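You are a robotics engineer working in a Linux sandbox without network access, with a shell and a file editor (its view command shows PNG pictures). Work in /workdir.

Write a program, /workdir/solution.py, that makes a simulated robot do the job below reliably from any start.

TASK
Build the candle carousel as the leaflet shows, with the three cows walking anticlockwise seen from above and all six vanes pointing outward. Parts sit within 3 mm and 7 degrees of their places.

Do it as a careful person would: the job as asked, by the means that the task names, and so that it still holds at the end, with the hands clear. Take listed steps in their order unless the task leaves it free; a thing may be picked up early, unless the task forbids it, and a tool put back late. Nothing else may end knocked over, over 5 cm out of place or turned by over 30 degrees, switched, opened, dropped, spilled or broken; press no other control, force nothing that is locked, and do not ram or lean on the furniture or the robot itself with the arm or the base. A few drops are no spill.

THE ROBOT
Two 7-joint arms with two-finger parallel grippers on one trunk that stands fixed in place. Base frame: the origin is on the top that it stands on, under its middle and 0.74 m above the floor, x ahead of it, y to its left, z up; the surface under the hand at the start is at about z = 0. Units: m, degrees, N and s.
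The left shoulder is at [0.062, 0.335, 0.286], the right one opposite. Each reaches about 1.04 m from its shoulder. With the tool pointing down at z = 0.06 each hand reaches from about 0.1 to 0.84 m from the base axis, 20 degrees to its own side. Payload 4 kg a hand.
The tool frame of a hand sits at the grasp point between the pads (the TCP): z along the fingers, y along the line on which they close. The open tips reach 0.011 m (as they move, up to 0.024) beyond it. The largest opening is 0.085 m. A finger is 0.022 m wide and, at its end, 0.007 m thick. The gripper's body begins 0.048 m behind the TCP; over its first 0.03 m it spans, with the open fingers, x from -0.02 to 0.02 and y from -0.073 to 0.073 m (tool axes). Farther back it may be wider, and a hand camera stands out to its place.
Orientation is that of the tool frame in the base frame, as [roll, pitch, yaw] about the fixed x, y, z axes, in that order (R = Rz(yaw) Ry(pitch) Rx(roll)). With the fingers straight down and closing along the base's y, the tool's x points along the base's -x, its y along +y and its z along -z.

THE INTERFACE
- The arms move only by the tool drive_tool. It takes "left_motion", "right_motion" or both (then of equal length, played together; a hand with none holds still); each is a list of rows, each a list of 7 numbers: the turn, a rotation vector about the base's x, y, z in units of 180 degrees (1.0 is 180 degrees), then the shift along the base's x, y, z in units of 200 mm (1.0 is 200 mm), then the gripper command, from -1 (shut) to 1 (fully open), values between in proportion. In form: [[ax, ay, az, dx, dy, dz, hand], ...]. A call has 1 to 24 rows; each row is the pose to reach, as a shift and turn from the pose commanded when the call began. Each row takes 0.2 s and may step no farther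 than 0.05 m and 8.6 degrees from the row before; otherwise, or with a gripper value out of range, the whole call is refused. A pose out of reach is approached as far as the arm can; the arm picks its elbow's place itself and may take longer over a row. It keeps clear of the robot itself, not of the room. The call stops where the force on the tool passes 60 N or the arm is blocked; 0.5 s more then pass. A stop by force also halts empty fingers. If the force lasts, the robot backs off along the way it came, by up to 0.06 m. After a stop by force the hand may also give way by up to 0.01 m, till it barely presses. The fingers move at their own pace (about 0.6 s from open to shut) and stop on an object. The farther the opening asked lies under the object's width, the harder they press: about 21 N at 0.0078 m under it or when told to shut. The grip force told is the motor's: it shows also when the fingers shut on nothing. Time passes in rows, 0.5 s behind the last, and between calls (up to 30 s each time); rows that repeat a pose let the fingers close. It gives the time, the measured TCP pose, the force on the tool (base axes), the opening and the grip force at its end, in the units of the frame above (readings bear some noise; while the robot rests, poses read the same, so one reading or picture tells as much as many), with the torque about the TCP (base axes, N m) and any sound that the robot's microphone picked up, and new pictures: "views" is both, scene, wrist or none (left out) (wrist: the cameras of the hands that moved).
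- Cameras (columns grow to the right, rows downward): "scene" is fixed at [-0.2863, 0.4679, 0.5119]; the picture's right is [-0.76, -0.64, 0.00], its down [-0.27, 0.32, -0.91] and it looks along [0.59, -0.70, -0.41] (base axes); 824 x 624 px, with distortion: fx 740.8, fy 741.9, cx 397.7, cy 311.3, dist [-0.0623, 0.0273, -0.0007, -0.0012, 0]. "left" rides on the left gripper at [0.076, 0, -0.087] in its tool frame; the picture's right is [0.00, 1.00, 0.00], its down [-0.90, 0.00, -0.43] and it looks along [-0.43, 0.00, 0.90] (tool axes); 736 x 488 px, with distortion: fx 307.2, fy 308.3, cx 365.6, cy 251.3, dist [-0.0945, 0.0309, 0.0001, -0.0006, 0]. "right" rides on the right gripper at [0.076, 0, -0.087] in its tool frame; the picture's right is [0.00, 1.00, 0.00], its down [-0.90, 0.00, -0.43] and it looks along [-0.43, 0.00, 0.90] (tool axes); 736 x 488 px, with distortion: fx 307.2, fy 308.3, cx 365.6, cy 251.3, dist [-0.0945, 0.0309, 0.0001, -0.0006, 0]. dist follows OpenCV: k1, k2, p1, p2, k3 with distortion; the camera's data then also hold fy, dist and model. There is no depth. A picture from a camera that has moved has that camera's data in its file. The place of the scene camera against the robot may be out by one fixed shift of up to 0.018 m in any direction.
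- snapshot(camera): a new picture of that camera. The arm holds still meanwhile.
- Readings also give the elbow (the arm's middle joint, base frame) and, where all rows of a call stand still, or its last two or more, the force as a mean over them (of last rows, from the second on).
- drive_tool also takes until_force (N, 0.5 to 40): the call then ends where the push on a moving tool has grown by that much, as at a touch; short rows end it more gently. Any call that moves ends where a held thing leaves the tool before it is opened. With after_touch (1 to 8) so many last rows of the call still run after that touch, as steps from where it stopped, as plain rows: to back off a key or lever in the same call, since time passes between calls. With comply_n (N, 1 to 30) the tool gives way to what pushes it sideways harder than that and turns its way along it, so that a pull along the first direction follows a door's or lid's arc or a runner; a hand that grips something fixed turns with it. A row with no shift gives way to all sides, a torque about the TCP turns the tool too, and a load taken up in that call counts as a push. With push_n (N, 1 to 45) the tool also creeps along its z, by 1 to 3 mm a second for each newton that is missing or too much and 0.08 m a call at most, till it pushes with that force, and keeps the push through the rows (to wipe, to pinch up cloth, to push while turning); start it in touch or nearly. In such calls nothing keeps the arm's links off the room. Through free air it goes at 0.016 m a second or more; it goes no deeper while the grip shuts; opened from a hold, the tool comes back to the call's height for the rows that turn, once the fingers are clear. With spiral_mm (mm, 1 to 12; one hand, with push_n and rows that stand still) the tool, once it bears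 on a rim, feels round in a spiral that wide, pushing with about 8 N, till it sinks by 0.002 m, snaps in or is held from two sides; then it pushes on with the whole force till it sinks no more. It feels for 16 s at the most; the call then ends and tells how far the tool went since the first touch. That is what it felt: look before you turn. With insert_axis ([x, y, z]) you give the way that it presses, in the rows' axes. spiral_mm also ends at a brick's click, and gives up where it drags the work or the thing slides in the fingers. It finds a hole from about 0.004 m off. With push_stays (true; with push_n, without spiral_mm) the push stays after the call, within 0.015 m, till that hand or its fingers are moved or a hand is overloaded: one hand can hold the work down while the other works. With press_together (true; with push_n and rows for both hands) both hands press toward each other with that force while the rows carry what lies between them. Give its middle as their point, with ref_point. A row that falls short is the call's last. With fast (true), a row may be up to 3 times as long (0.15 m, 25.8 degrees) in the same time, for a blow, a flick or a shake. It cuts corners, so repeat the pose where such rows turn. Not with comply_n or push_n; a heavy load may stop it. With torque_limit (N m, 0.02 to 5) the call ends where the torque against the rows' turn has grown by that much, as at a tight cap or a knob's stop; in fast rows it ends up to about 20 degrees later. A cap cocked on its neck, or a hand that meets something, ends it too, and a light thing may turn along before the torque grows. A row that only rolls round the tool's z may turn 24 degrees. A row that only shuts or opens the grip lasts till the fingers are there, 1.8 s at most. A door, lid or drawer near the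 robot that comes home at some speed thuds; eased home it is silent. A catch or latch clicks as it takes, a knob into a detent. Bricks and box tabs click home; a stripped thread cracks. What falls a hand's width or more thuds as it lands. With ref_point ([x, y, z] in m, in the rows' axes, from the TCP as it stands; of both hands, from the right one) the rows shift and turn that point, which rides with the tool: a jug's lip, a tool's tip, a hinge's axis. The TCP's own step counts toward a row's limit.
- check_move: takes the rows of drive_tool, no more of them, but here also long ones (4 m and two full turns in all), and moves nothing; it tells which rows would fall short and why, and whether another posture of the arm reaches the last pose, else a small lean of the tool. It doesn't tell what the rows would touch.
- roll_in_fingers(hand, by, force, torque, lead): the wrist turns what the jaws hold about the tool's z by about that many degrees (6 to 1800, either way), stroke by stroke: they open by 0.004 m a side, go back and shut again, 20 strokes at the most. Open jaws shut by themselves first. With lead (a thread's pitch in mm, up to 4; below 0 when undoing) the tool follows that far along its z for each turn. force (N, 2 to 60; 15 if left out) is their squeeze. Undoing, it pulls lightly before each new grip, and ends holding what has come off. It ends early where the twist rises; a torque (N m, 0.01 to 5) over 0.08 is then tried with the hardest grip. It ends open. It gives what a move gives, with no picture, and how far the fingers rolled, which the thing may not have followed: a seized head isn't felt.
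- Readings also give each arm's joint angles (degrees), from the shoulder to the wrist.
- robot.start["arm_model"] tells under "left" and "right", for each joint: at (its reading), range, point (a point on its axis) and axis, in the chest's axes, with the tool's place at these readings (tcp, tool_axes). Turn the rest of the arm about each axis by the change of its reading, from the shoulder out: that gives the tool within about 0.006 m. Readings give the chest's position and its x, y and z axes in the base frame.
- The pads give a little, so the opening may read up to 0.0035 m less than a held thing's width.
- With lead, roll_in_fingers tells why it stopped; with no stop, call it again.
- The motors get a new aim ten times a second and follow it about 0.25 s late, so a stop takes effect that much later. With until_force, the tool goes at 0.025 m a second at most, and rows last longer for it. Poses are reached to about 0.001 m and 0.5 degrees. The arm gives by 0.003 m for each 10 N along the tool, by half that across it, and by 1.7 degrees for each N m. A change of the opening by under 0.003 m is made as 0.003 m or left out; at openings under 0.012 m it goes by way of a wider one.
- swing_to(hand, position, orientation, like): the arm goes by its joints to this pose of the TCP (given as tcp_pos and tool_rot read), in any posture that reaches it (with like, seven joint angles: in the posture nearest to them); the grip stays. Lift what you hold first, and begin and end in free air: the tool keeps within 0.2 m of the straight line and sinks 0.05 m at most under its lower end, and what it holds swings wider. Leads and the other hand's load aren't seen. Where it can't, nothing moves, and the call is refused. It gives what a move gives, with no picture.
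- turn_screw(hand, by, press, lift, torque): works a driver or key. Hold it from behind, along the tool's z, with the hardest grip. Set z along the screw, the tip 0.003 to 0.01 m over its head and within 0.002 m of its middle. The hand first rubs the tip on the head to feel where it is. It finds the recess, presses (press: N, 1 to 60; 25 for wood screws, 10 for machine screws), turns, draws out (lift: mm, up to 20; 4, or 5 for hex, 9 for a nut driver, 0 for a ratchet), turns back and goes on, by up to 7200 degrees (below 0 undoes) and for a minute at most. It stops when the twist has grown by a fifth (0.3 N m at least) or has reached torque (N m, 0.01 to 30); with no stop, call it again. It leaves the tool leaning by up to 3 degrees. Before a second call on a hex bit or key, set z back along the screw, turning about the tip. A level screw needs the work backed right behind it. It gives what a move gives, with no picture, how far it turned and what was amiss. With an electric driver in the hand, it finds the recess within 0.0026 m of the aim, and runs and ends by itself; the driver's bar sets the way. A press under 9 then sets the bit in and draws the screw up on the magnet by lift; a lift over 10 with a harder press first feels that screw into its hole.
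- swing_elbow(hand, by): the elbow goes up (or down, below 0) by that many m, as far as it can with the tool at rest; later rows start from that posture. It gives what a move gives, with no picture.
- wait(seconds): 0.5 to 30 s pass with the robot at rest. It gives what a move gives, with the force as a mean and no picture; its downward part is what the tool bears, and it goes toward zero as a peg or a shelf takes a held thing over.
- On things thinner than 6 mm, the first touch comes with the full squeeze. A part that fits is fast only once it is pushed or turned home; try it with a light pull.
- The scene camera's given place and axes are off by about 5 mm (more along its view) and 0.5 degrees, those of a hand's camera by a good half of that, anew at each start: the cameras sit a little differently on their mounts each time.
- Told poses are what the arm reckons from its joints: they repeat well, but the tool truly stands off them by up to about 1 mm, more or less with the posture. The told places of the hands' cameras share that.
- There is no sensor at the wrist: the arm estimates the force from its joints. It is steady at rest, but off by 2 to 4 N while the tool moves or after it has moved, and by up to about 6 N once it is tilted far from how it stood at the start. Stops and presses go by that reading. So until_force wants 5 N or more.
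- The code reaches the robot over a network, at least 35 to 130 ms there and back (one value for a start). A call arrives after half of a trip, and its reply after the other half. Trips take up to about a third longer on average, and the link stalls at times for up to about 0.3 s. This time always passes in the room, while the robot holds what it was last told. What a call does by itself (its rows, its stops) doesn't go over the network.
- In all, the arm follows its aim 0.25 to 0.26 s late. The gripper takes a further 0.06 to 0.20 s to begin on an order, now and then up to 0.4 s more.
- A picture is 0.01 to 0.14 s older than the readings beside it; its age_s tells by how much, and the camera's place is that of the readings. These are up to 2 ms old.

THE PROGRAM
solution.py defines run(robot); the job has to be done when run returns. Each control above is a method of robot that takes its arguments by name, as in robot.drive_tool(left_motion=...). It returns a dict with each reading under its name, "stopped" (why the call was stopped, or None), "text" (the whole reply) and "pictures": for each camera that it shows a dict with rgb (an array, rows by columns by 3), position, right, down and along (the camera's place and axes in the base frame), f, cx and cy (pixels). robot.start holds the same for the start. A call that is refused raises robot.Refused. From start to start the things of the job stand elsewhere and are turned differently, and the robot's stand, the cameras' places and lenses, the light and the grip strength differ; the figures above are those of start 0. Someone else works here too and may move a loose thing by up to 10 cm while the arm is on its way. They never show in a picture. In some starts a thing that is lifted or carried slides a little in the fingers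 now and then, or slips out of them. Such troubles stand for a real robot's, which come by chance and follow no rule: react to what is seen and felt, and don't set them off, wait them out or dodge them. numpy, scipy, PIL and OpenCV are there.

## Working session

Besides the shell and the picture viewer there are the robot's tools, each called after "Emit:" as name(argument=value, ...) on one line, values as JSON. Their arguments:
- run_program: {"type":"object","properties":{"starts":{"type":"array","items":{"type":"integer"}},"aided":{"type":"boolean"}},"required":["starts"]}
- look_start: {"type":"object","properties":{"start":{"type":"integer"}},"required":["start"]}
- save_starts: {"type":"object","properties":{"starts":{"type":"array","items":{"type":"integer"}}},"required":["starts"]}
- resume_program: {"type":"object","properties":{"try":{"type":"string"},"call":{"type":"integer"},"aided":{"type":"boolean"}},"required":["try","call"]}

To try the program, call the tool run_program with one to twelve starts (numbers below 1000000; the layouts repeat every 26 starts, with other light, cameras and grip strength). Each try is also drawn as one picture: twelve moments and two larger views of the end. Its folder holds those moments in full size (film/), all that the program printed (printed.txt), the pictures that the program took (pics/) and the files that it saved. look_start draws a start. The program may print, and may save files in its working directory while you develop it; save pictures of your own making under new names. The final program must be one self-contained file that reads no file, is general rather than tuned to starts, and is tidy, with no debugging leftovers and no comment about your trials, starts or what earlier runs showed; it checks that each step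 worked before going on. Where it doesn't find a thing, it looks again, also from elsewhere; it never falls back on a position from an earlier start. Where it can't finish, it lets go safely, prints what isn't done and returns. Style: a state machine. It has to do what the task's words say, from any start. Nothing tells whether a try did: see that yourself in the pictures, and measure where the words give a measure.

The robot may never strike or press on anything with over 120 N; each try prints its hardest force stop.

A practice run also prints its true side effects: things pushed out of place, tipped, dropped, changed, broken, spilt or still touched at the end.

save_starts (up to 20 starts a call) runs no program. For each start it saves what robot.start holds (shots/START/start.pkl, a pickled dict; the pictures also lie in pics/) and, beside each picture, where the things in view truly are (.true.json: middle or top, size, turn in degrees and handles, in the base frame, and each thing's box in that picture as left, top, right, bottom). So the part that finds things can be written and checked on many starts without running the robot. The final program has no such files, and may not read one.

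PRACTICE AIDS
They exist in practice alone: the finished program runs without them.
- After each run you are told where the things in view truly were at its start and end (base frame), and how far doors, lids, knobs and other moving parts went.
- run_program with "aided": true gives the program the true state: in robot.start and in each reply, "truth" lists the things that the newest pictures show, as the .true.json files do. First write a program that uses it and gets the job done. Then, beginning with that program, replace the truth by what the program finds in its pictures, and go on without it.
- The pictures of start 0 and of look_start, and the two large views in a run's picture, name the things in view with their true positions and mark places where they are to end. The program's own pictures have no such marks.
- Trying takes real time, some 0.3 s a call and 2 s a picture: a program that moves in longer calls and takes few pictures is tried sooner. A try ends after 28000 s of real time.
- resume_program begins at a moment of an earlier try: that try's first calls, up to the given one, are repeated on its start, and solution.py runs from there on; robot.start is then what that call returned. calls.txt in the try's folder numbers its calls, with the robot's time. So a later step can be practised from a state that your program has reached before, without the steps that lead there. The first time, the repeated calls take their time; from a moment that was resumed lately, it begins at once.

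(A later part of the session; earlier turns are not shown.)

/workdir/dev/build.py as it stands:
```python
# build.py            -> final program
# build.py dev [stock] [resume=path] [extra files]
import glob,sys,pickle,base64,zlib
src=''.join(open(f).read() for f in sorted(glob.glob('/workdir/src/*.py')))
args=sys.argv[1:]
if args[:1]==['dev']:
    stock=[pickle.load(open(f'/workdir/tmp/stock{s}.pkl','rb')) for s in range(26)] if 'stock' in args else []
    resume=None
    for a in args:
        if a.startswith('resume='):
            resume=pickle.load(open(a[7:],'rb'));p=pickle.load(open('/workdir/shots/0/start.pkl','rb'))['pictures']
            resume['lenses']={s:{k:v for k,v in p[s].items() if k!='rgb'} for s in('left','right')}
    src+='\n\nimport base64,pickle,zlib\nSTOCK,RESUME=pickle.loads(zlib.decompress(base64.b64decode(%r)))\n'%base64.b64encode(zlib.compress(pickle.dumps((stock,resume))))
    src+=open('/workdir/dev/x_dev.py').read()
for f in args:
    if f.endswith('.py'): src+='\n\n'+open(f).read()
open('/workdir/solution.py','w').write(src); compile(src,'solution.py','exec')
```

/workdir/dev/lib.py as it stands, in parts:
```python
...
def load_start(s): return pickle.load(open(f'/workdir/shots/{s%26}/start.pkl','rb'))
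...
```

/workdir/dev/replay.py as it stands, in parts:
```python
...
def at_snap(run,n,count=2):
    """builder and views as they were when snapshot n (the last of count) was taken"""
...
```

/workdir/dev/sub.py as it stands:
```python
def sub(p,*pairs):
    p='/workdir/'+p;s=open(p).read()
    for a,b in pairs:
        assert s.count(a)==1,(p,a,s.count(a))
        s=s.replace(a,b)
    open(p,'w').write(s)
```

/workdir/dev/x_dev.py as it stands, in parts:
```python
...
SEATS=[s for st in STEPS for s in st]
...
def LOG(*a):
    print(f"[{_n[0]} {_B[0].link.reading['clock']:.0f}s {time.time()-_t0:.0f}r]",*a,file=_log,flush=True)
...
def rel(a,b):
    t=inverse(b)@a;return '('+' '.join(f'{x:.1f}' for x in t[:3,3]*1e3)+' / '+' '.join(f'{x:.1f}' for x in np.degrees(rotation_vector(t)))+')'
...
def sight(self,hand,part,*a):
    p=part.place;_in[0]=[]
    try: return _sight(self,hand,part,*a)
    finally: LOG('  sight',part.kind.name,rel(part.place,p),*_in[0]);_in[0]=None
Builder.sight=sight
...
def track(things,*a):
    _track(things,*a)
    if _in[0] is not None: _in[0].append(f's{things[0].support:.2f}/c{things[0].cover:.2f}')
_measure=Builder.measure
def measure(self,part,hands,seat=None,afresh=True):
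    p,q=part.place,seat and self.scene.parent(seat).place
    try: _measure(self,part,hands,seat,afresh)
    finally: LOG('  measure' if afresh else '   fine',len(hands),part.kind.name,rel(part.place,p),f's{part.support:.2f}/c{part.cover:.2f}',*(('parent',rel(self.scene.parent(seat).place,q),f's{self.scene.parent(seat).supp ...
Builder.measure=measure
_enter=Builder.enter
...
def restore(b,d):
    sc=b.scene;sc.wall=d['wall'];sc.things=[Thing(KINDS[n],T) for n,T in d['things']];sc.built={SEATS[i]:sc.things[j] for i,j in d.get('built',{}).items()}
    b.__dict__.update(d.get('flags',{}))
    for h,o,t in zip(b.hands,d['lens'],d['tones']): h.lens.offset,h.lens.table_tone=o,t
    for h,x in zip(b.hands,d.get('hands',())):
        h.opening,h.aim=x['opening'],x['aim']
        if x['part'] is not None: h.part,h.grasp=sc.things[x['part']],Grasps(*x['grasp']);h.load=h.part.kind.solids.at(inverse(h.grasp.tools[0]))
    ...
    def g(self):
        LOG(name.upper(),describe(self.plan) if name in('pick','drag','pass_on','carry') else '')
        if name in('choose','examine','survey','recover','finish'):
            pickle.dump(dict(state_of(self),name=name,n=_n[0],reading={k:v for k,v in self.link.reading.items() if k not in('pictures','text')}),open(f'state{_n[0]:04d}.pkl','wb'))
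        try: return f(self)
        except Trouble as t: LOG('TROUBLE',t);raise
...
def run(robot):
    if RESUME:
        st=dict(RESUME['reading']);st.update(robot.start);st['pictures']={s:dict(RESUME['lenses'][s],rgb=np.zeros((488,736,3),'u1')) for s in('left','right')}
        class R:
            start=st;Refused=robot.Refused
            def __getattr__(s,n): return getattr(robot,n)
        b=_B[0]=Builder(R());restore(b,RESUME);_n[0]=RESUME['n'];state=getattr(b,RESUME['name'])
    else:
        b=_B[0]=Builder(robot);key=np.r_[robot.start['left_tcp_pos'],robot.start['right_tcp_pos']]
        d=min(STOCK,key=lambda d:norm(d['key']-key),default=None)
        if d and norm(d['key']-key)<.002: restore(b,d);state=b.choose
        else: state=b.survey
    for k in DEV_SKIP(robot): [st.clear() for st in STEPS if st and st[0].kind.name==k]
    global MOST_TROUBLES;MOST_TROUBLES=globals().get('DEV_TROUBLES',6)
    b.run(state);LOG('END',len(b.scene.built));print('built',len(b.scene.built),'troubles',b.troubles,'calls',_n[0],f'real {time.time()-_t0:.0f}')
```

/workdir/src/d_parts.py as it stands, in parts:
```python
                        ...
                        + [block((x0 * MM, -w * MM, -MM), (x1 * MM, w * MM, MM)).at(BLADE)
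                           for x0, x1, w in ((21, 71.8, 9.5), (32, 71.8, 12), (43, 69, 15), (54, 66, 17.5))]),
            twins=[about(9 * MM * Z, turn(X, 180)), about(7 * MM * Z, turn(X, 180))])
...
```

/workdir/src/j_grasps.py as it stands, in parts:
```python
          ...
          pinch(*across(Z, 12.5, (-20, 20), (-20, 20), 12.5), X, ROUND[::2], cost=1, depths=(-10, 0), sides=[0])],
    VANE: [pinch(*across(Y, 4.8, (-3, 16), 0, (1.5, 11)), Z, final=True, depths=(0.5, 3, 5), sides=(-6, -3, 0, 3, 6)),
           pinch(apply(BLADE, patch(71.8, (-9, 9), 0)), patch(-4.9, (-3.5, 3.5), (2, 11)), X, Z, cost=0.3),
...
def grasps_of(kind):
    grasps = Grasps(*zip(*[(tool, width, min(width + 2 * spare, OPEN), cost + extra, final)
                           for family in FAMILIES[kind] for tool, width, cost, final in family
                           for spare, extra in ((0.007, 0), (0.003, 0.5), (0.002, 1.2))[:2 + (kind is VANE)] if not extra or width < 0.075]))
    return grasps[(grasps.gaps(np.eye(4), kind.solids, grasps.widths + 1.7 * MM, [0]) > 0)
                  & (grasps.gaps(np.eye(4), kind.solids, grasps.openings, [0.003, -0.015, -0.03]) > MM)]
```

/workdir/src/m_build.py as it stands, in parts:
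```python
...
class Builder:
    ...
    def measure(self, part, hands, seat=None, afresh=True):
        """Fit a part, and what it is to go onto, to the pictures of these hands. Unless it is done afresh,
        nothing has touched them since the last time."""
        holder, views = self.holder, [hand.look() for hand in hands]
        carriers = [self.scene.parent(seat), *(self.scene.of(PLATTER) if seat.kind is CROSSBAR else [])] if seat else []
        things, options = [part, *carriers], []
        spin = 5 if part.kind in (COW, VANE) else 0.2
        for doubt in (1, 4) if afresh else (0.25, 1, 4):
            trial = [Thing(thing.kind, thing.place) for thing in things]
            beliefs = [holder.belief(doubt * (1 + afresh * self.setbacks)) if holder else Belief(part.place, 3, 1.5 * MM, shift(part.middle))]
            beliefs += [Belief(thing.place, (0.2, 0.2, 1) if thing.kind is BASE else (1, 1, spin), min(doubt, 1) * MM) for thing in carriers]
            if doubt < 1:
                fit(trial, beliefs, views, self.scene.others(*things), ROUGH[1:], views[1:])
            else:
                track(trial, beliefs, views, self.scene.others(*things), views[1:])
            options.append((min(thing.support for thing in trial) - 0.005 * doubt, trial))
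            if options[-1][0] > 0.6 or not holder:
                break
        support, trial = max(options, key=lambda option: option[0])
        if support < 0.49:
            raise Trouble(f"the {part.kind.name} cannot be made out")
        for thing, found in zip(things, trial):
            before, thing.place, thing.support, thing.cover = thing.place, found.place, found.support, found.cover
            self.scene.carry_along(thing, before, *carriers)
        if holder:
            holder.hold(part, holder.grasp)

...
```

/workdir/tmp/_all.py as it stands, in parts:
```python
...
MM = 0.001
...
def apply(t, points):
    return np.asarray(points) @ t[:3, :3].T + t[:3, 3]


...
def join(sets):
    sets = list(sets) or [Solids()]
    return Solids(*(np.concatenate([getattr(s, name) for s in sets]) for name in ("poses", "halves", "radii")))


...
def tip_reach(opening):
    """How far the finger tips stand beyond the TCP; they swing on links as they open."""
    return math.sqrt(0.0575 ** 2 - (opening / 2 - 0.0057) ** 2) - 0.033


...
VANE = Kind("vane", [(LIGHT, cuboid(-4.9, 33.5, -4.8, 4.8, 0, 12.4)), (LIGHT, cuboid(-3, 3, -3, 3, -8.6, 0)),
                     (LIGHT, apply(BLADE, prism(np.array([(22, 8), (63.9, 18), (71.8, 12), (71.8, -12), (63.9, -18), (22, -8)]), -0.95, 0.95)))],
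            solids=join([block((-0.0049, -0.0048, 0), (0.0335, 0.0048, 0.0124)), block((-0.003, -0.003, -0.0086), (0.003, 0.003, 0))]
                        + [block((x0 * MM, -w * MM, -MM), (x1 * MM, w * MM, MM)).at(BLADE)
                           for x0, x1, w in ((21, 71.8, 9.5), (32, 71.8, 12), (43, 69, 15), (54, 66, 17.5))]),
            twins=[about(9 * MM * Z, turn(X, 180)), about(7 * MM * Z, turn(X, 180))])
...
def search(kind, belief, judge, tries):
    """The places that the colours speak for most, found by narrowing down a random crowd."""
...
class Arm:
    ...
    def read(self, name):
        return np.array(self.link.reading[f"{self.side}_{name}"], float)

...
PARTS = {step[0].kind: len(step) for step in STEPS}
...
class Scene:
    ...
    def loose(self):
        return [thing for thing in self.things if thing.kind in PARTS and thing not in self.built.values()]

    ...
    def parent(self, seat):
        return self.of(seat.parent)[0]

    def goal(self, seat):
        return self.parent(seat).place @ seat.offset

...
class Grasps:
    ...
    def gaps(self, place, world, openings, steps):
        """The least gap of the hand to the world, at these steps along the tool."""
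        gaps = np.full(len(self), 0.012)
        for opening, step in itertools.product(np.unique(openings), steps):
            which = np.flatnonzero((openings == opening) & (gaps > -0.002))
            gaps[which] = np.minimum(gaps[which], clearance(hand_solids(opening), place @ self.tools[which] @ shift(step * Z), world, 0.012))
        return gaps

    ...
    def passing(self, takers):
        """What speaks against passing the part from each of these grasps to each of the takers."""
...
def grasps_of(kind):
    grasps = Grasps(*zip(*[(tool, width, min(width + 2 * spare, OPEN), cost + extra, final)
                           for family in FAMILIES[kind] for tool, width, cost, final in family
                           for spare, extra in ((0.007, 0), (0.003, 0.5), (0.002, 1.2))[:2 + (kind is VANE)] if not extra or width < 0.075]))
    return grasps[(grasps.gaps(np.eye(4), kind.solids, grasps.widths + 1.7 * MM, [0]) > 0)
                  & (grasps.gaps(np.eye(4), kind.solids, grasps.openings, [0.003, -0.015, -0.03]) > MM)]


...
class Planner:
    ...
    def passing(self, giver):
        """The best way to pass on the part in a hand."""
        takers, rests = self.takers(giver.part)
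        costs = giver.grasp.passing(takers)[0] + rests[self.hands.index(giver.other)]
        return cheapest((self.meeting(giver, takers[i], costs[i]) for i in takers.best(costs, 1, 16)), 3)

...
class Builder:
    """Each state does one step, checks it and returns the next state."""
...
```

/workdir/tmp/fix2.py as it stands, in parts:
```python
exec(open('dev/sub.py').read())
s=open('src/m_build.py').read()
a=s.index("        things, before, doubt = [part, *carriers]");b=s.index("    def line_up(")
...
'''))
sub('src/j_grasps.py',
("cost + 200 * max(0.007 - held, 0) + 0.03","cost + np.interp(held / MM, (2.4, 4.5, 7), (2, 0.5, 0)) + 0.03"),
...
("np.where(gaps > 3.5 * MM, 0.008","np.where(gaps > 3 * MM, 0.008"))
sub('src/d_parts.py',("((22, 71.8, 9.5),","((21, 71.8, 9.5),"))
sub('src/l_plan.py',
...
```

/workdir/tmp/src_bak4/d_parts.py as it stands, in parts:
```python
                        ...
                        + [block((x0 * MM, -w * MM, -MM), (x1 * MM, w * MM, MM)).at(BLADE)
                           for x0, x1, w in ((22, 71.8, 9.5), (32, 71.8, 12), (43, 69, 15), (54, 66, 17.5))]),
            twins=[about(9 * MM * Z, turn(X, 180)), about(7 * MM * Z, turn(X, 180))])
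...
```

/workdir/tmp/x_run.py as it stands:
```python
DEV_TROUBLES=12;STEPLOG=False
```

```bash
cd /workdir && cat dev/replay.py && cat > tmp/t_pass.py <<'EOF'
exec(open('/workdir/dev/replay.py').read())
import sys
d=pickle.load(open('/workdir/tmp/fake/start3/state0372.pkl','rb'))
EOF
ls tmp/fake/start3/ | tr '\n' ' '; grep -h -A8 "PICK.*vane" runs/017_start*/log.txt | grep "PASS_ON" | cut -d']' -f2- | sort | uniq -c | sort -rn | head -30
```

```text
# replay helpers: builder(run,n) from a saved state, views_between(b,run,lo,hi)
import os,sys
__name__='x';exec(open('/workdir/dev/t_fake.py').read().split("Hand.look=")[0]);exec(open('/workdir/dev/draw.py').read())
def builder(run,n):
    d=pickle.load(open(f'/workdir/runs/{run}/state{n:04d}.pkl','rb'))
    class R: start=dict(load_start(0),**d['reading'])
    b=_B[0]=Builder(R);restore(b,d)
    for h in b.hands:
        for m in snaps(run):
            s=pickle.load(open(f'/workdir/runs/{run}/snap{m:04d}.pkl','rb'))
            if s['side']==h.side:
                l=Lens(s['picture']);l.offset,l.table_tone=h.lens.offset,h.lens.table_tone;h.lens=l;break
    return b
def views_between(b,run,lo,hi):
    vs=[]
    for m in snaps(run):
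        if lo<m<=hi:
            d=pickle.load(open(f'/workdir/runs/{run}/snap{m:04d}.pkl','rb'));b.link.reading.update(d['reading'])
            b.link.call=lambda *a,**k:{'pictures':{d['side']:d['picture']}}
            vs.append(b.hands[int(d['side']=='right')].look());vs[-1].n=m
    return vs
def listing(sc):
    for t in sc.things:
        seat=[SEATS.index(s) for s,p in sc.built.items() if p is t]
        if t.kind in PARTS or t.kind is BASE: print(f'  {t.kind.name:9s}',t.middle*1e3,'up',t.place[2,:3],f'yaw {np.degrees(np.arctan2(t.place[1,0],t.place[0,0])):.0f} s{t.support:.2f} c{t.cover:.2f}',seat)
def at_snap(run,n,count=2):
    """builder and views as they were when snapshot n (the last of count) was taken"""
    d=pickle.load(open(f'/workdir/runs/{run}/snap{n:04d}.pkl','rb'))
    class R: start=dict(load_start(0),**d['reading'])
    b=_B[0]=Builder(R);restore(b,d['state']);vs=[]
    for m in range(n-count+1,n+1):
        s=pickle.load(open(f'/workdir/runs/{run}/snap{m:04d}.pkl','rb'));h=b.hands[int(s['side']=='right')]
        l=Lens(s['picture']);l.offset,l.table_tone=h.lens.offset,h.lens.table_tone;h.lens=l
        b.link.call=lambda *a,**k:{'pictures':{s['side']:s['picture']}};vs.append(h.look());vs[-1].age=s['picture'].get('age_s')
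    return b,vs
calls.pkl log.txt state0000.pkl state0008.pkl state0013.pkl state0020.pkl state0027.pkl state0035.pkl state0048.pkl state0058.pkl state0072.pkl state0082.pkl state0097.pkl state0107.pkl state0118.pkl state0128.pkl state0144.pkl state0155.pkl state0168.pkl state0179.pkl state0193.pkl state0204.pkl state0215.pkl state0226.pkl state0239.pkl state0249.pkl state0264.pkl state0274.pkl state0287.pkl state0296.pkl state0309.pkl state0318.pkl state0329.pkl state0337.pkl state0354.pkl state0365.pkl state0372.pkl state0376.pkl state0380.pkl state0387.pkl state0393.pkl state0400.pkl state0404.pkl state0411.pkl state0415.pkl state0424.pkl state0428.pkl state0434.pkl state0438.pkl state0444.pkl state0448.pkl state0454.pkl state0458.pkl state0465.pkl state0469.pkl state0475.pkl state0479.pkl       2  PASS_ON cost 5.93 w10 o24 z[ 0.  0. -1.] x[1. 0. 0.] tip[11.    0.    5.75]
      2  PASS_ON cost 5.53 w10 o24 z[ 0.  0. -1.] x[1. 0. 0.] tip[11.    0.    3.25]
      1  PASS_ON cost 9.94 w2 o16 z[-0.26 -0.85 -0.45] x[ 0.97 -0.23 -0.12] tip[55.   0.  10.2]
      1  PASS_ON cost 8.76 w2 o16 z[0.5  0.76 0.41] x[ 0.87 -0.44 -0.23] tip[52.   -4.59  7.76]
      1  PASS_ON cost 8.74 w2 o16 z[0.5  0.76 0.41] x[-0.87  0.44  0.23] tip[52.   -4.59  7.76]
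      1  PASS_ON cost 8.69 w2 o16 z[0.5  0.76 0.41] x[ 0.87 -0.44 -0.23] tip[52.   -4.59  7.76]
      1  PASS_ON cost 8.55 w2 o16 z[0.5  0.76 0.41] x[-0.87  0.44  0.23] tip[52.   -4.59  7.76]
      1  PASS_ON cost 8.40 w2 o16 z[0.5  0.76 0.41] x[-0.87  0.44  0.23] tip[52.   -4.59  7.76]
      1  PASS_ON cost 8.14 w2 o16 z[-1.  0.  0.] x[-0.   -0.88 -0.47] tip[55.   0.  10.2]
      1  PASS_ON cost 8.13 w2 o16 z[-1.  0.  0.] x[-0.   -0.88 -0.47] tip[55.   0.  10.2]
      1  PASS_ON cost 8.12 w2 o16 z[0.5  0.76 0.41] x[ 0.87 -0.44 -0.23] tip[52.   -4.59  7.76]
      1  PASS_ON cost 8.00 w2 o16 z[-0.97  0.23  0.12] x[-0.26 -0.85 -0.45] tip[55.   0.  10.2]
      1  PASS_ON cost 7.99 w2 o16 z[-1.  0.  0.] x[0.   0.88 0.47] tip[55.   0.  10.2]
      1  PASS_ON cost 7.98 w2 o16 z[-1.  0.  0.] x[0.   0.88 0.47] tip[55.   0.  10.2]
      1  PASS_ON cost 6.64 w10 o24 z[ 0.  0. -1.] x[1. 0. 0.] tip[11.    0.    3.25]
      1  PASS_ON cost 6.34 w10 o24 z[ 0.  0. -1.] x[1. 0. 0.] tip[11.    0.    3.25]
      1  PASS_ON cost 5.91 w10 o24 z[ 0.  0. -1.] x[1. 0. 0.] tip[11.    0.    5.75]
      1  PASS_ON cost 5.85 w10 o24 z[ 0.  0. -1.] x[1. 0. 0.] tip[11.    0.    3.25]
      1  PASS_ON cost 5.83 w10 o24 z[ 0.  0. -1.] x[1. 0. 0.] tip[11.    0.    5.75]
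      1  PASS_ON cost 5.82 w10 o24 z[ 0.  0. -1.] x[1. 0. 0.] tip[11.    0.    3.25]
      1  PASS_ON cost 5.81 w10 o24 z[ 0.  0. -1.] x[1. 0. 0.] tip[11.    0.    5.75]
      1  PASS_ON cost 5.76 w10 o24 z[ 0.  0. -1.] x[1. 0. 0.] tip[11.    0.    5.75]
      1  PASS_ON cost 5.75 w10 o24 z[ 0.  0. -1.] x[1. 0. 0.] tip[11.    0.    3.25]
      1  PASS_ON cost 5.71 w10 o24 z[ 0.  0. -1.] x[1. 0. 0.] tip[11.    0.    3.25]
      1  PASS_ON cost 5.63 w10 o24 z[ 0.  0. -1.] x[1. 0. 0.] tip[11.    0.    3.25]
      1  PASS_ON cost 5.56 w10 o24 z[ 0.  0. -1.] x[1. 0. 0.] tip[11.    0.    5.75]
      1  PASS_ON cost 5.48 w10 o24 z[ 0.  0. -1.] x[1. 0. 0.] tip[11.    0.    3.25]
      1  PASS_ON cost 5.33 w10 o24 z[ 0.  0. -1.] x[1. 0. 0.] tip[11.    0.    3.25]
      1  PASS_ON cost 5.21 w10 o24 z[ 0.  0. -1.] x[1. 0. 0.] tip[11.    0.    3.25]
      1  PASS_ON cost 4.91 w10 o24 z[ 0.  0. -1.] x[1. 0. 0.] tip[11.    0.    3.25]
```

```bash
cd /workdir && cat > tmp/t_pass.py <<'EOF'
exec(open('/workdir/dev/replay.py').read())
d=pickle.load(open('/workdir/tmp/fake/start3/state0372.pkl','rb'))
class R: start=dict(load_start(0),**d['reading'])
b=_B[0]=Builder(R);restore(b,d)
part=[p for p in b.scene.loose() if p.kind is VANE][0]
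takers,rests=b.planner.takers(part)
def ds(g,i): return f'w{g.widths[i]*1e3:.0f} o{g.openings[i]*1e3:.0f} c{g.costs[i]:.2f} z{g.tools[i][:3,2]} x{g.tools[i][:3,0]} tip{apply(g.tools[i],tip_reach(g.widths[i])*Z)*1e3}'
print(len(takers))
for i in np.argsort(rests.min(0))[:np.isfinite(rests.min(0)).sum()][:40]: print(rests[:,i],ds(takers,i))
G=grasps_of(VANE);blade=takers[takers.widths<.003];root=G[(abs(G.widths-.0096)<1e-4)&G.final&(G.tools[:,2,2]<-.8)]
print(len(blade),len(root))
P=blade.passing(root)
for k in np.argsort(P.ravel())[:25]:
    i,j=divmod(k,P.shape[1]);print(f'{P[i,j]:.2f}',ds(blade,i),'->',ds(root,j))
EOF
export OPENBLAS_NUM_THREADS=1; timeout 500 python3 tmp/t_pass.py
```

```text
267
36 238
0.67 w2 o16 c0.80 z[-0.71  0.62  0.33] x[0.71 0.62 0.33] tip[59.24 -3.75  8.21] -> w10 o24 c0.00 z[-0.26  0.   -0.97] x[ 0.97  0.   -0.26] tip[5.21 0.   1.42]
0.67 w2 o16 c0.80 z[-0.71  0.62  0.33] x[0.71 0.62 0.33] tip[59.24 -3.75  8.21] -> w10 o24 c0.14 z[-0.26  0.   -0.97] x[-0.97  0.    0.26] tip[6.37 0.   5.77]
0.67 w2 o16 c0.80 z[-0.71  0.62  0.33] x[0.71 0.62 0.33] tip[59.24 -3.75  8.21] -> w10 o24 c0.47 z[-0.26  0.   -0.97] x[-0.97  0.    0.26] tip[3.47 0.   6.54]
0.67 w2 o16 c0.80 z[-0.71  0.62  0.33] x[0.71 0.62 0.33] tip[59.24 -3.75  8.21] -> w10 o16 c0.97 z[-0.26  0.   -0.97] x[-0.97  0.    0.26] tip[3.47 0.   6.54]
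0.67 w2 o16 c0.80 z[-0.71  0.62  0.33] x[0.71 0.62 0.33] tip[59.24 -3.75  8.21] -> w10 o14 c1.67 z[-0.26  0.   -0.97] x[-0.97  0.    0.26] tip[3.47 0.   6.54]
0.67 w2 o16 c0.80 z[-0.71  0.62  0.33] x[0.71 0.62 0.33] tip[59.24 -3.75  8.21] -> w10 o24 c0.56 z[-0.26  0.   -0.97] x[-0.97  0.    0.26] tip[0.58 0.   7.32]
0.67 w2 o16 c0.80 z[-0.71  0.62  0.33] x[0.71 0.62 0.33] tip[59.24 -3.75  8.21] -> w10 o16 c1.06 z[-0.26  0.   -0.97] x[-0.97  0.    0.26] tip[0.58 0.   7.32]
0.67 w2 o16 c0.80 z[-0.71  0.62  0.33] x[0.71 0.62 0.33] tip[59.24 -3.75  8.21] -> w10 o14 c1.76 z[-0.26  0.   -0.97] x[-0.97  0.    0.26] tip[0.58 0.   7.32]
0.67 w2 o16 c0.80 z[-0.71  0.62  0.33] x[0.71 0.62 0.33] tip[59.24 -3.75  8.21] -> w10 o24 c0.00 z[-0.26  0.   -0.97] x[-0.97  0.    0.26] tip[5.72 0.   3.35]
0.67 w2 o16 c0.80 z[-0.71  0.62  0.33] x[0.71 0.62 0.33] tip[59.24 -3.75  8.21] -> w10 o24 c0.09 z[-0.26  0.   -0.97] x[-0.97  0.    0.26] tip[2.83 0.   4.13]
0.67 w2 o16 c0.80 z[-0.71  0.62  0.33] x[0.71 0.62 0.33] tip[59.24 -3.75  8.21] -> w10 o16 c0.59 z[-0.26  0.   -0.97] x[-0.97  0.    0.26] tip[2.83 0.   4.13]
0.67 w2 o16 c0.80 z[-0.71  0.62  0.33] x[0.71 0.62 0.33] tip[59.24 -3.75  8.21] -> w10 o14 c1.29 z[-0.26  0.   -0.97] x[-0.97  0.    0.26] tip[2.83 0.   4.13]
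0.67 w2 o16 c0.80 z[-0.71  0.62  0.33] x[0.71 0.62 0.33] tip[59.24 -3.75  8.21] -> w10 o24 c0.31 z[-0.26  0.   -0.97] x[-0.97  0.    0.26] tip[-0.07  0.    4.91]
0.67 w2 o16 c0.80 z[-0.71  0.62  0.33] x[0.71 0.62 0.33] tip[59.24 -3.75  8.21] -> w10 o16 c0.81 z[-0.26  0.   -0.97] x[-0.97  0.    0.26] tip[-0.07  0.    4.91]
0.67 w2 o16 c0.80 z[-0.71  0.62  0.33] x[0.71 0.62 0.33] tip[59.24 -3.75  8.21] -> w10 o14 c1.51 z[-0.26  0.   -0.97] x[-0.97  0.    0.26] tip[-0.07  0.    4.91]
0.67 w2 o16 c0.80 z[-0.71  0.62  0.33] x[0.71 0.62 0.33] tip[59.24 -3.75  8.21] -> w10 o24 c0.00 z[-0.26  0.   -0.97] x[-0.97  0.    0.26] tip[5.21 0.   1.42]
0.67 w2 o16 c0.80 z[-0.71  0.62  0.33] x[0.71 0.62 0.33] tip[59.24 -3.75  8.21] -> w10 o24 c0.09 z[-0.26  0.   -0.97] x[-0.97  0.    0.26] tip[2.31 0.   2.2 ]
0.67 w2 o16 c0.80 z[-0.71  0.62  0.33] x[0.71 0.62 0.33] tip[59.24 -3.75  8.21] -> w10 o16 c0.59 z[-0.26  0.   -0.97] x[-0.97  0.    0.26] tip[2.31 0.   2.2 ]
0.67 w2 o16 c0.80 z[-0.71  0.62  0.33] x[0.71 0.62 0.33] tip[59.24 -3.75  8.21] -> w10 o14 c1.29 z[-0.26  0.   -0.97] x[-0.97  0.    0.26] tip[2.31 0.   2.2 ]
0.67 w2 o16 c0.80 z[-0.71  0.62  0.33] x[0.71 0.62 0.33] tip[59.24 -3.75  8.21] -> w10 o24 c0.18 z[-0.26  0.   -0.97] x[-0.97  0.    0.26] tip[-0.59  0.    2.97]
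0.67 w2 o16 c0.80 z[-0.71  0.62  0.33] x[0.71 0.62 0.33] tip[59.24 -3.75  8.21] -> w10 o16 c0.68 z[-0.26  0.   -0.97] x[-0.97  0.    0.26] tip[-0.59  0.    2.97]
0.67 w2 o16 c0.80 z[-0.71  0.62  0.33] x[0.71 0.62 0.33] tip[59.24 -3.75  8.21] -> w10 o14 c1.38 z[-0.26  0.   -0.97] x[-0.97  0.    0.26] tip[-0.59  0.    2.97]
0.67 w2 o16 c0.80 z[-0.71  0.62  0.33] x[0.71 0.62 0.33] tip[59.24 -3.75  8.21] -> w10 o24 c0.56 z[-0.26  0.   -0.97] x[ 0.97  0.   -0.26] tip[0.58 0.   7.32]
0.67 w2 o16 c0.80 z[-0.71  0.62  0.33] x[0.71 0.62 0.33] tip[59.24 -3.75  8.21] -> w10 o16 c1.06 z[-0.26  0.   -0.97] x[ 0.97  0.   -0.26] tip[0.58 0.   7.32]
0.67 w2 o16 c0.80 z[-0.71  0.62  0.33] x[0.71 0.62 0.33] tip[59.24 -3.75  8.21] -> w10 o14 c1.76 z[-0.26  0.   -0.97] x[ 0.97  0.   -0.26] tip[0.58 0.   7.32]
```

```bash
cd /workdir && python3 - <<'EOF'
exec(open('dev/sub.py').read())
sub('src/d_parts.py',("((21, 71.8, 9.5),","((22, 71.8, 9.5),"))
EOF
cat > tmp/t_cnt.py <<'EOF'
exec(open('/workdir/dev/lib.py').read())
for k in PARTS:
    g=grasps_of(k);ok=g.gaps(np.eye(4),k.solids,g.widths+3.7*MM,[0])>MM
    print(k.name,len(g),ok.sum(),{round(w*1e3):(int((g.widths==w).sum()),int((ok&(g.widths==w)).sum())) for w in np.unique(g.widths)})
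EOF
export OPENBLAS_NUM_THREADS=1; python3 tmp/t_cnt.py; timeout 500 python3 tmp/t_pass.py | head -42
```

```text
platter 432 432 {8: (432, 432)}
cow 2344 2284 {12: (480, 448), 14: (72, 72), 35: (620, 620), 37: (32, 24), 42: (1140, 1120)}
pillar 2032 2032 {14: (1792, 1792), 18: (240, 240)}
candle 2064 2064 {14: (2064, 2064)}
crossbar 1136 1128 {12: (320, 320), 24: (816, 808)}
hub 2688 2688 {25: (96, 96), 54: (2592, 2592)}
vane 3944 3758 {2: (324, 324), 6: (54, 54), 10: (1280, 1254), 12: (19, 19), 13: (82, 71), 14: (106, 102), 15: (41, 36), 16: (414, 278), 21: (678, 674), 77: (818, 818)}
283
[3.61 3.52] w10 o16 c0.59 z[ 0.  0. -1.] x[1. 0. 0.] tip[9.5  0.   3.25]
[3.57 3.62] w10 o16 c0.59 z[ 0.  0. -1.] x[-1.  0.  0.] tip[9.5  0.   3.25]
[3.98 3.87] w10 o16 c0.94 z[ 0.  0. -1.] x[1. 0. 0.] tip[9.5  0.   5.75]
[3.94 3.97] w10 o16 c0.94 z[ 0.  0. -1.] x[-1.  0.  0.] tip[9.5  0.   5.75]
[4.19 4.11] w10 o14 c1.29 z[ 0.  0. -1.] x[1. 0. 0.] tip[9.5  0.   3.25]
[4.15 4.2 ] w10 o14 c1.29 z[ 0.  0. -1.] x[-1.  0.  0.] tip[9.5  0.   3.25]
[4.66 4.8 ] w10 o16 c0.97 z[ 0.26  0.   -0.97] x[0.97 0.   0.26] tip[9.53 0.   6.54]
[4.78 4.78] w10 o16 c0.97 z[ 0.26  0.   -0.97] x[-0.97  0.   -0.26] tip[9.53 0.   6.54]
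[5.06 5.2 ] w10 o14 c1.67 z[ 0.26  0.   -0.97] x[0.97 0.   0.26] tip[9.53 0.   6.54]
[5.18 5.18] w10 o14 c1.67 z[ 0.26  0.   -0.97] x[-0.97  0.   -0.26] tip[9.53 0.   6.54]
[5.95 6.08] w10 o14 c1.34 z[-0.26  0.   -0.97] x[-0.97  0.    0.26] tip[6.37 0.   5.77]
[5.97 6.04] w10 o14 c1.34 z[-0.26  0.   -0.97] x[ 0.97  0.   -0.26] tip[6.37 0.   5.77]
[6.99 7.04] w2 o16 c0.80 z[-0.97  0.23  0.12] x[-0.26 -0.85 -0.45] tip[55.   0.  10.2]
[6.99 7.04] w2 o16 c0.80 z[-0.97  0.23  0.12] x[0.26 0.85 0.45] tip[55.   0.  10.2]
[6.99 7.04] w2 o16 c0.80 z[-0.87  0.44  0.23] x[0.5  0.76 0.41] tip[55.   0.  10.2]
[6.99 7.04] w2 o16 c0.80 z[-0.87  0.44  0.23] x[-0.5  -0.76 -0.41] tip[55.   0.  10.2]
[7.   7.05] w2 o16 c0.80 z[-0.71  0.62  0.33] x[0.71 0.62 0.33] tip[59.24 -3.75  8.21]
[7.   7.05] w2 o16 c0.80 z[-0.71  0.62  0.33] x[-0.71 -0.62 -0.33] tip[59.24 -3.75  8.21]
[7.   7.05] w2 o16 c0.80 z[-1.  0.  0.] x[0.   0.88 0.47] tip[55.   0.  10.2]
[7.   7.05] w2 o16 c0.80 z[-1.  0.  0.] x[-0.   -0.88 -0.47] tip[55.   0.  10.2]
[7.02 7.07] w2 o16 c0.80 z[-0.5   0.76  0.41] x[-0.87 -0.44 -0.23] tip[58.   -4.59  7.76]
[7.02 7.07] w2 o16 c0.80 z[-0.5   0.76  0.41] x[0.87 0.44 0.23] tip[58.   -4.59  7.76]
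[7.03 7.08] w2 o16 c0.80 z[0.26 0.85 0.45] x[-0.97  0.23  0.12] tip[55.   0.  10.2]
[7.03 7.08] w2 o16 c0.80 z[0.26 0.85 0.45] x[ 0.97 -0.23 -0.12] tip[55.   0.  10.2]
[7.03 7.08] w2 o16 c0.80 z[-0.26  0.85  0.45] x[-0.97 -0.23 -0.12] tip[55.   0.  10.2]
[7.03 7.08] w2 o16 c0.80 z[-0.26  0.85  0.45] x[0.97 0.23 0.12] tip[55.   0.  10.2]
[7.03 7.08] w2 o16 c0.80 z[-0.97 -0.23 -0.12] x[-0.26  0.85  0.45] tip[55.   0.  10.2]
[7.03 7.08] w2 o16 c0.80 z[-0.97 -0.23 -0.12] x[ 0.26 -0.85 -0.45] tip[55.   0.  10.2]
[7.04 7.09] w2 o16 c0.80 z[-0.    0.88  0.47] x[-1. -0. -0.] tip[55.   0.  10.2]
[7.04 7.09] w2 o16 c0.80 z[-0.    0.88  0.47] x[1. 0. 0.] tip[55.   0.  10.2]
[7.08 7.12] w2 o16 c0.80 z[-0.87 -0.44 -0.23] x[ 0.5  -0.76 -0.41] tip[55.   0.  10.2]
[7.08 7.12] w2 o16 c0.80 z[-0.87 -0.44 -0.23] x[-0.5   0.76  0.41] tip[55.   0.  10.2]
[7.12 7.16] w2 o16 c0.80 z[0.5  0.76 0.41] x[ 0.87 -0.44 -0.23] tip[52.   -4.59  7.76]
[7.12 7.16] w2 o16 c0.80 z[0.5  0.76 0.41] x[-0.87  0.44  0.23] tip[52.   -4.59  7.76]
[7.12 7.17] w2 o16 c0.80 z[-0.71 -0.62 -0.33] x[ 0.71 -0.62 -0.33] tip[59.24  3.75 12.19]
[7.12 7.17] w2 o16 c0.80 z[-0.71 -0.62 -0.33] x[-0.71  0.62  0.33] tip[59.24  3.75 12.19]
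[7.17 7.22] w2 o16 c0.80 z[-0.5  -0.76 -0.41] x[ 0.87 -0.44 -0.23] tip[58.    4.59 12.64]
[7.17 7.22] w2 o16 c0.80 z[-0.5  -0.76 -0.41] x[-0.87  0.44  0.23] tip[58.    4.59 12.64]
[8.18 8.23] w77 o85 c0.30 z[0.   0.97 0.26] x[ 0.   -0.26  0.97] tip[33.45  2.9   9.13]
[8.18 8.23] w77 o85 c0.30 z[0.   0.97 0.26] x[ 0.    0.26 -0.97] tip[33.45  2.9   9.13]
36 280
```

```bash
cd /workdir && python3 - <<'EOF'
exec(open('dev/sub.py').read())
sub('src/j_grasps.py',("(-3, 16), 0, (1.5, 11))","(-3, 15.5), 0, (1.5, 11))"),("grasps.widths + 1.7 * MM, [0]) > 0)","grasps.widths + 3.7 * MM, [0]) > MM)"))
EOF
cat > dev/rehearse.sh <<'EOF'
#!/bin/bash
# rehearse layouts on two cores
export OPENBLAS_NUM_THREADS=1; cd /workdir
printf '%s\n' "$@" | xargs -P2 -I{} sh -c 'python3 dev/t_fake.py {} > tmp/fk{}.txt 2>&1'
for s in "$@"; do tr '\n' ' ' < tmp/fk$s.txt; echo; done
EOF
chmod +x dev/rehearse.sh; timeout 570 dev/rehearse.sh 3 4 7 2
```

```text
== 3 The carousel is built. built 16 troubles 0 calls 506 real 183     picks 18 aside 2 passes 5 lay 2 
== 4 The carousel is built. built 16 troubles 0 calls 536 real 214     picks 19 aside 3 passes 7 lay 3 
== 7 The carousel is built. built 16 troubles 0 calls 529 real 250     picks 17 aside 1 passes 7 lay 1 
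== 2 The carousel is built. built 16 troubles 0 calls 523 real 226     picks 18 aside 2 passes 6 lay 2 
```

```bash
cd /workdir && cat > tmp/t_fine.py <<'EOF'
exec(open('/workdir/dev/replay.py').read())
import re,random
cases=[]
for f in sorted(glob.glob('/workdir/runs/017_start*/log.txt')):
    seat=None
    for l in open(f):
        m=re.search(r'CARRY seat (\d+)',l)
        if m: seat=int(m[1])
        m=re.search(r'^\[(\d+) .*fine 2 (\w+) .*? s([\d.]+)/c.*parent .*? s([\d.]+)',l)
        if m and float(m[3])<.6: cases.append((f.split('/')[3],int(m[1]),seat,m[2],float(m[3])))
random.seed(1);random.shuffle(cases)
for run,n,seat,name,s in cases[:22]:
    b,vs=at_snap(run,n);h=b.holder
    if h.lens is not vs[0].lens: print('order');continue
    h.look=lambda:vs[0];h.other.look=lambda:vs[1];p=h.part.place;t=time.time()
    try: _measure(b,h.part,[h,h.other],SEATS[seat],False);r='ok'
    except Trouble: r='FAIL'
    print(run,n,name,s,'->',r,f'{h.part.support:.2f} {b.scene.parent(SEATS[seat]).support:.2f}',rel(h.part.place,p),'cam',rel(vs[1].offset,np.eye(4)),f'{time.time()-t:.1f}s')
EOF
export OPENBLAS_NUM_THREADS=1; timeout 500 python3 tmp/t_fine.py
```

```text
017_start47 352 cow 0.49 -> ok 0.66 0.85 (0.6 -0.2 -0.6 / -1.8 -2.6 1.1) cam (-1.3 -0.1 0.3 / 0.0 -0.0 0.0) 1.0s
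017_start26 169 cow 0.54 -> ok 0.58 0.93 (-1.7 -0.8 1.4 / -1.6 -4.8 1.0) cam (0.9 0.8 0.9 / -0.0 0.1 0.1) 1.3s
017_start31 251 cow 0.49 -> ok 0.68 0.91 (0.1 0.3 0.3 / 0.1 -0.0 -0.2) cam (1.8 1.1 0.9 / -0.0 0.0 0.0) 0.1s
017_start26 156 cow 0.57 -> ok 0.59 0.93 (-0.5 0.3 -1.0 / 1.7 -1.9 -0.5) cam (1.0 0.7 1.0 / -0.0 0.1 0.1) 1.3s
017_start36 457 pillar 0.56 -> ok 0.84 0.89 (0.6 -0.9 0.6 / -0.2 -0.3 0.5) cam (0.2 0.5 1.0 / -0.1 -0.1 -0.0) 0.8s
017_start35 338 cow 0.58 -> ok 0.74 0.80 (1.0 0.1 0.7 / 0.3 4.6 0.4) cam (-0.8 -0.3 0.3 / -0.1 -0.0 0.0) 0.6s
017_start35 362 cow 0.52 -> ok 0.66 0.77 (0.0 0.6 -0.7 / 2.6 0.3 2.0) cam (-0.7 -0.2 0.2 / -0.1 -0.0 0.0) 0.7s
017_start47 375 cow 0.58 -> ok 0.62 0.80 (0.0 0.3 -0.1 / 0.0 -0.1 -0.2) cam (-1.2 -0.3 0.1 / 0.1 -0.0 0.1) 0.6s
017_start35 310 cow 0.59 -> ok 0.67 0.90 (0.3 -0.2 0.5 / 0.3 0.5 -0.2) cam (0.2 1.0 0.4 / -0.0 0.0 -0.0) 0.1s
017_start26 178 cow 0.53 -> ok 0.58 0.92 (-0.1 -0.1 2.8 / -0.6 -1.8 -0.1) cam (1.1 0.8 0.6 / 0.0 0.1 0.1) 1.6s
017_start36 533 pillar 0.56 -> ok 0.64 0.90 (-0.4 0.5 0.2 / 0.0 -0.0 0.1) cam (-0.6 -1.2 0.1 / 0.1 -0.0 0.1) 0.1s
017_start32 863 vane 0.52 -> ok 0.77 0.90 (-1.2 -0.0 -0.2 / -0.0 -0.1 0.1) cam (0.0 -0.1 1.3 / -0.2 0.1 0.1) 0.1s
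017_start49 479 pillar 0.54 -> ok 0.80 0.86 (-0.5 0.3 -1.2 / -0.1 -0.3 -0.9) cam (-1.0 0.1 -0.2 / -0.0 -0.1 -0.1) 0.8s
017_start49 476 pillar 0.59 -> ok 0.63 0.84 (-0.2 0.2 -0.0 / 0.1 0.1 0.0) cam (-0.8 0.3 -0.5 / 0.1 -0.2 -0.2) 0.1s
017_start36 307 cow 0.54 -> ok 0.77 0.88 (0.1 0.4 -0.1 / -0.0 -0.0 0.1) cam (1.0 -1.1 0.7 / 0.0 0.1 -0.1) 0.1s
017_start49 339 cow 0.58 -> ok 0.63 0.72 (0.1 -1.1 -0.3 / 0.6 -0.1 -1.5) cam (-0.6 0.6 0.2 / 0.0 0.0 -0.0) 0.7s
017_start47 372 cow 0.55 -> ok 0.54 0.82 (-0.2 0.0 0.1 / -0.1 0.4 0.3) cam (-1.2 -0.2 0.0 / 0.1 0.0 0.1) 1.3s
017_start49 342 cow 0.59 -> ok 0.68 0.91 (0.2 -0.1 -0.2 / 1.2 -0.2 -0.1) cam (-1.1 -0.9 0.5 / 0.0 -0.1 0.0) 0.6s
017_start36 539 pillar 0.5 -> ok 0.73 0.88 (-4.3 2.1 1.0 / 0.8 1.8 -0.6) cam (-0.7 -1.0 0.3 / 0.1 -0.0 0.0) 0.8s
017_start32 869 vane 0.51 -> ok 0.77 0.90 (-1.6 0.6 0.4 / 2.4 -1.3 0.2) cam (0.1 -0.1 1.4 / -0.1 0.1 -0.0) 0.7s
017_start36 517 pillar 0.51 -> ok 0.60 0.89 (-0.3 0.5 0.6 / 0.2 -0.2 -0.0) cam (-0.7 -1.0 0.2 / 0.1 -0.0 0.0) 0.1s
017_start32 543 candle 0.53 -> ok 0.75 0.81 (0.0 -0.4 0.4 / -0.6 -0.9 -0.1) cam (0.2 0.2 0.6 / -0.1 -0.0 0.0) 0.7s
```

```bash
cd /workdir && python3 - <<'EOF'
exec(open('dev/sub.py').read())
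sub('src/m_build.py',("- 0.005 * doubt, trial))","- 0.02 * doubt, trial))"),("options[-1][0] > 0.6 or","options[-1][0] > 0.58 or"),("if support < 0.49:","if support < 0.47:"))
sub('dev/x_dev.py',("    if _in[0] is not None: _in[0].append(f's{things[0].support:.2f}/c{things[0].cover:.2f}')","    if _in[0] is not None: _in[0].append(f's{things[0].support:.2f}/c{things[0].cover:.2f}'+''.join(f'+{t.support:.2f}' for t in things[1:]))"),
("    try: _measure(self,part,hands,seat,afresh)\n    finally: LOG(","    _in[0]=[]\n    try: _measure(self,part,hands,seat,afresh)\n    finally: tr,_in[0]=_in[0],None;LOG("),
("self.scene.goal(seat))) if seat else ()))\nBuilder.measure","self.scene.goal(seat))) if seat else ()),*(tr if len(tr)>afresh or part.support<.6 else ()))\nBuilder.measure"),
("f'real {time.time()-_t0:.0f}')","f'real {time.time()-_t0:.0f}','MB',__import__('resource').getrusage(0).ru_maxrss//1000)"))
EOF
export OPENBLAS_NUM_THREADS=1; timeout 300 python3 tmp/t_fine.py | head -4; rm -rf tmp/src_bak5; cp -r src tmp/src_bak5; python3 dev/build.py dev tmp/x_run.py
```

```text
017_start47 352 cow 0.49 -> ok 0.66 0.85 (0.6 -0.2 -0.6 / -1.8 -2.6 1.1) cam (-1.3 -0.1 0.3 / 0.0 -0.0 0.0) 1.0s
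017_start26 169 cow 0.54 -> ok 0.58 0.93 (-1.7 -0.8 1.4 / -1.6 -4.8 1.0) cam (0.9 0.8 0.9 / -0.0 0.1 0.1) 1.3s
017_start31 251 cow 0.49 -> ok 0.68 0.91 (0.1 0.3 0.3 / 0.1 -0.0 -0.2) cam (1.8 1.1 0.9 / -0.0 0.0 0.0) 0.1s
017_start26 156 cow 0.57 -> ok 0.59 0.93 (-0.5 0.3 -1.0 / 1.7 -1.9 -0.5) cam (1.0 0.7 1.0 / -0.0 0.1 0.1) 1.3s
```

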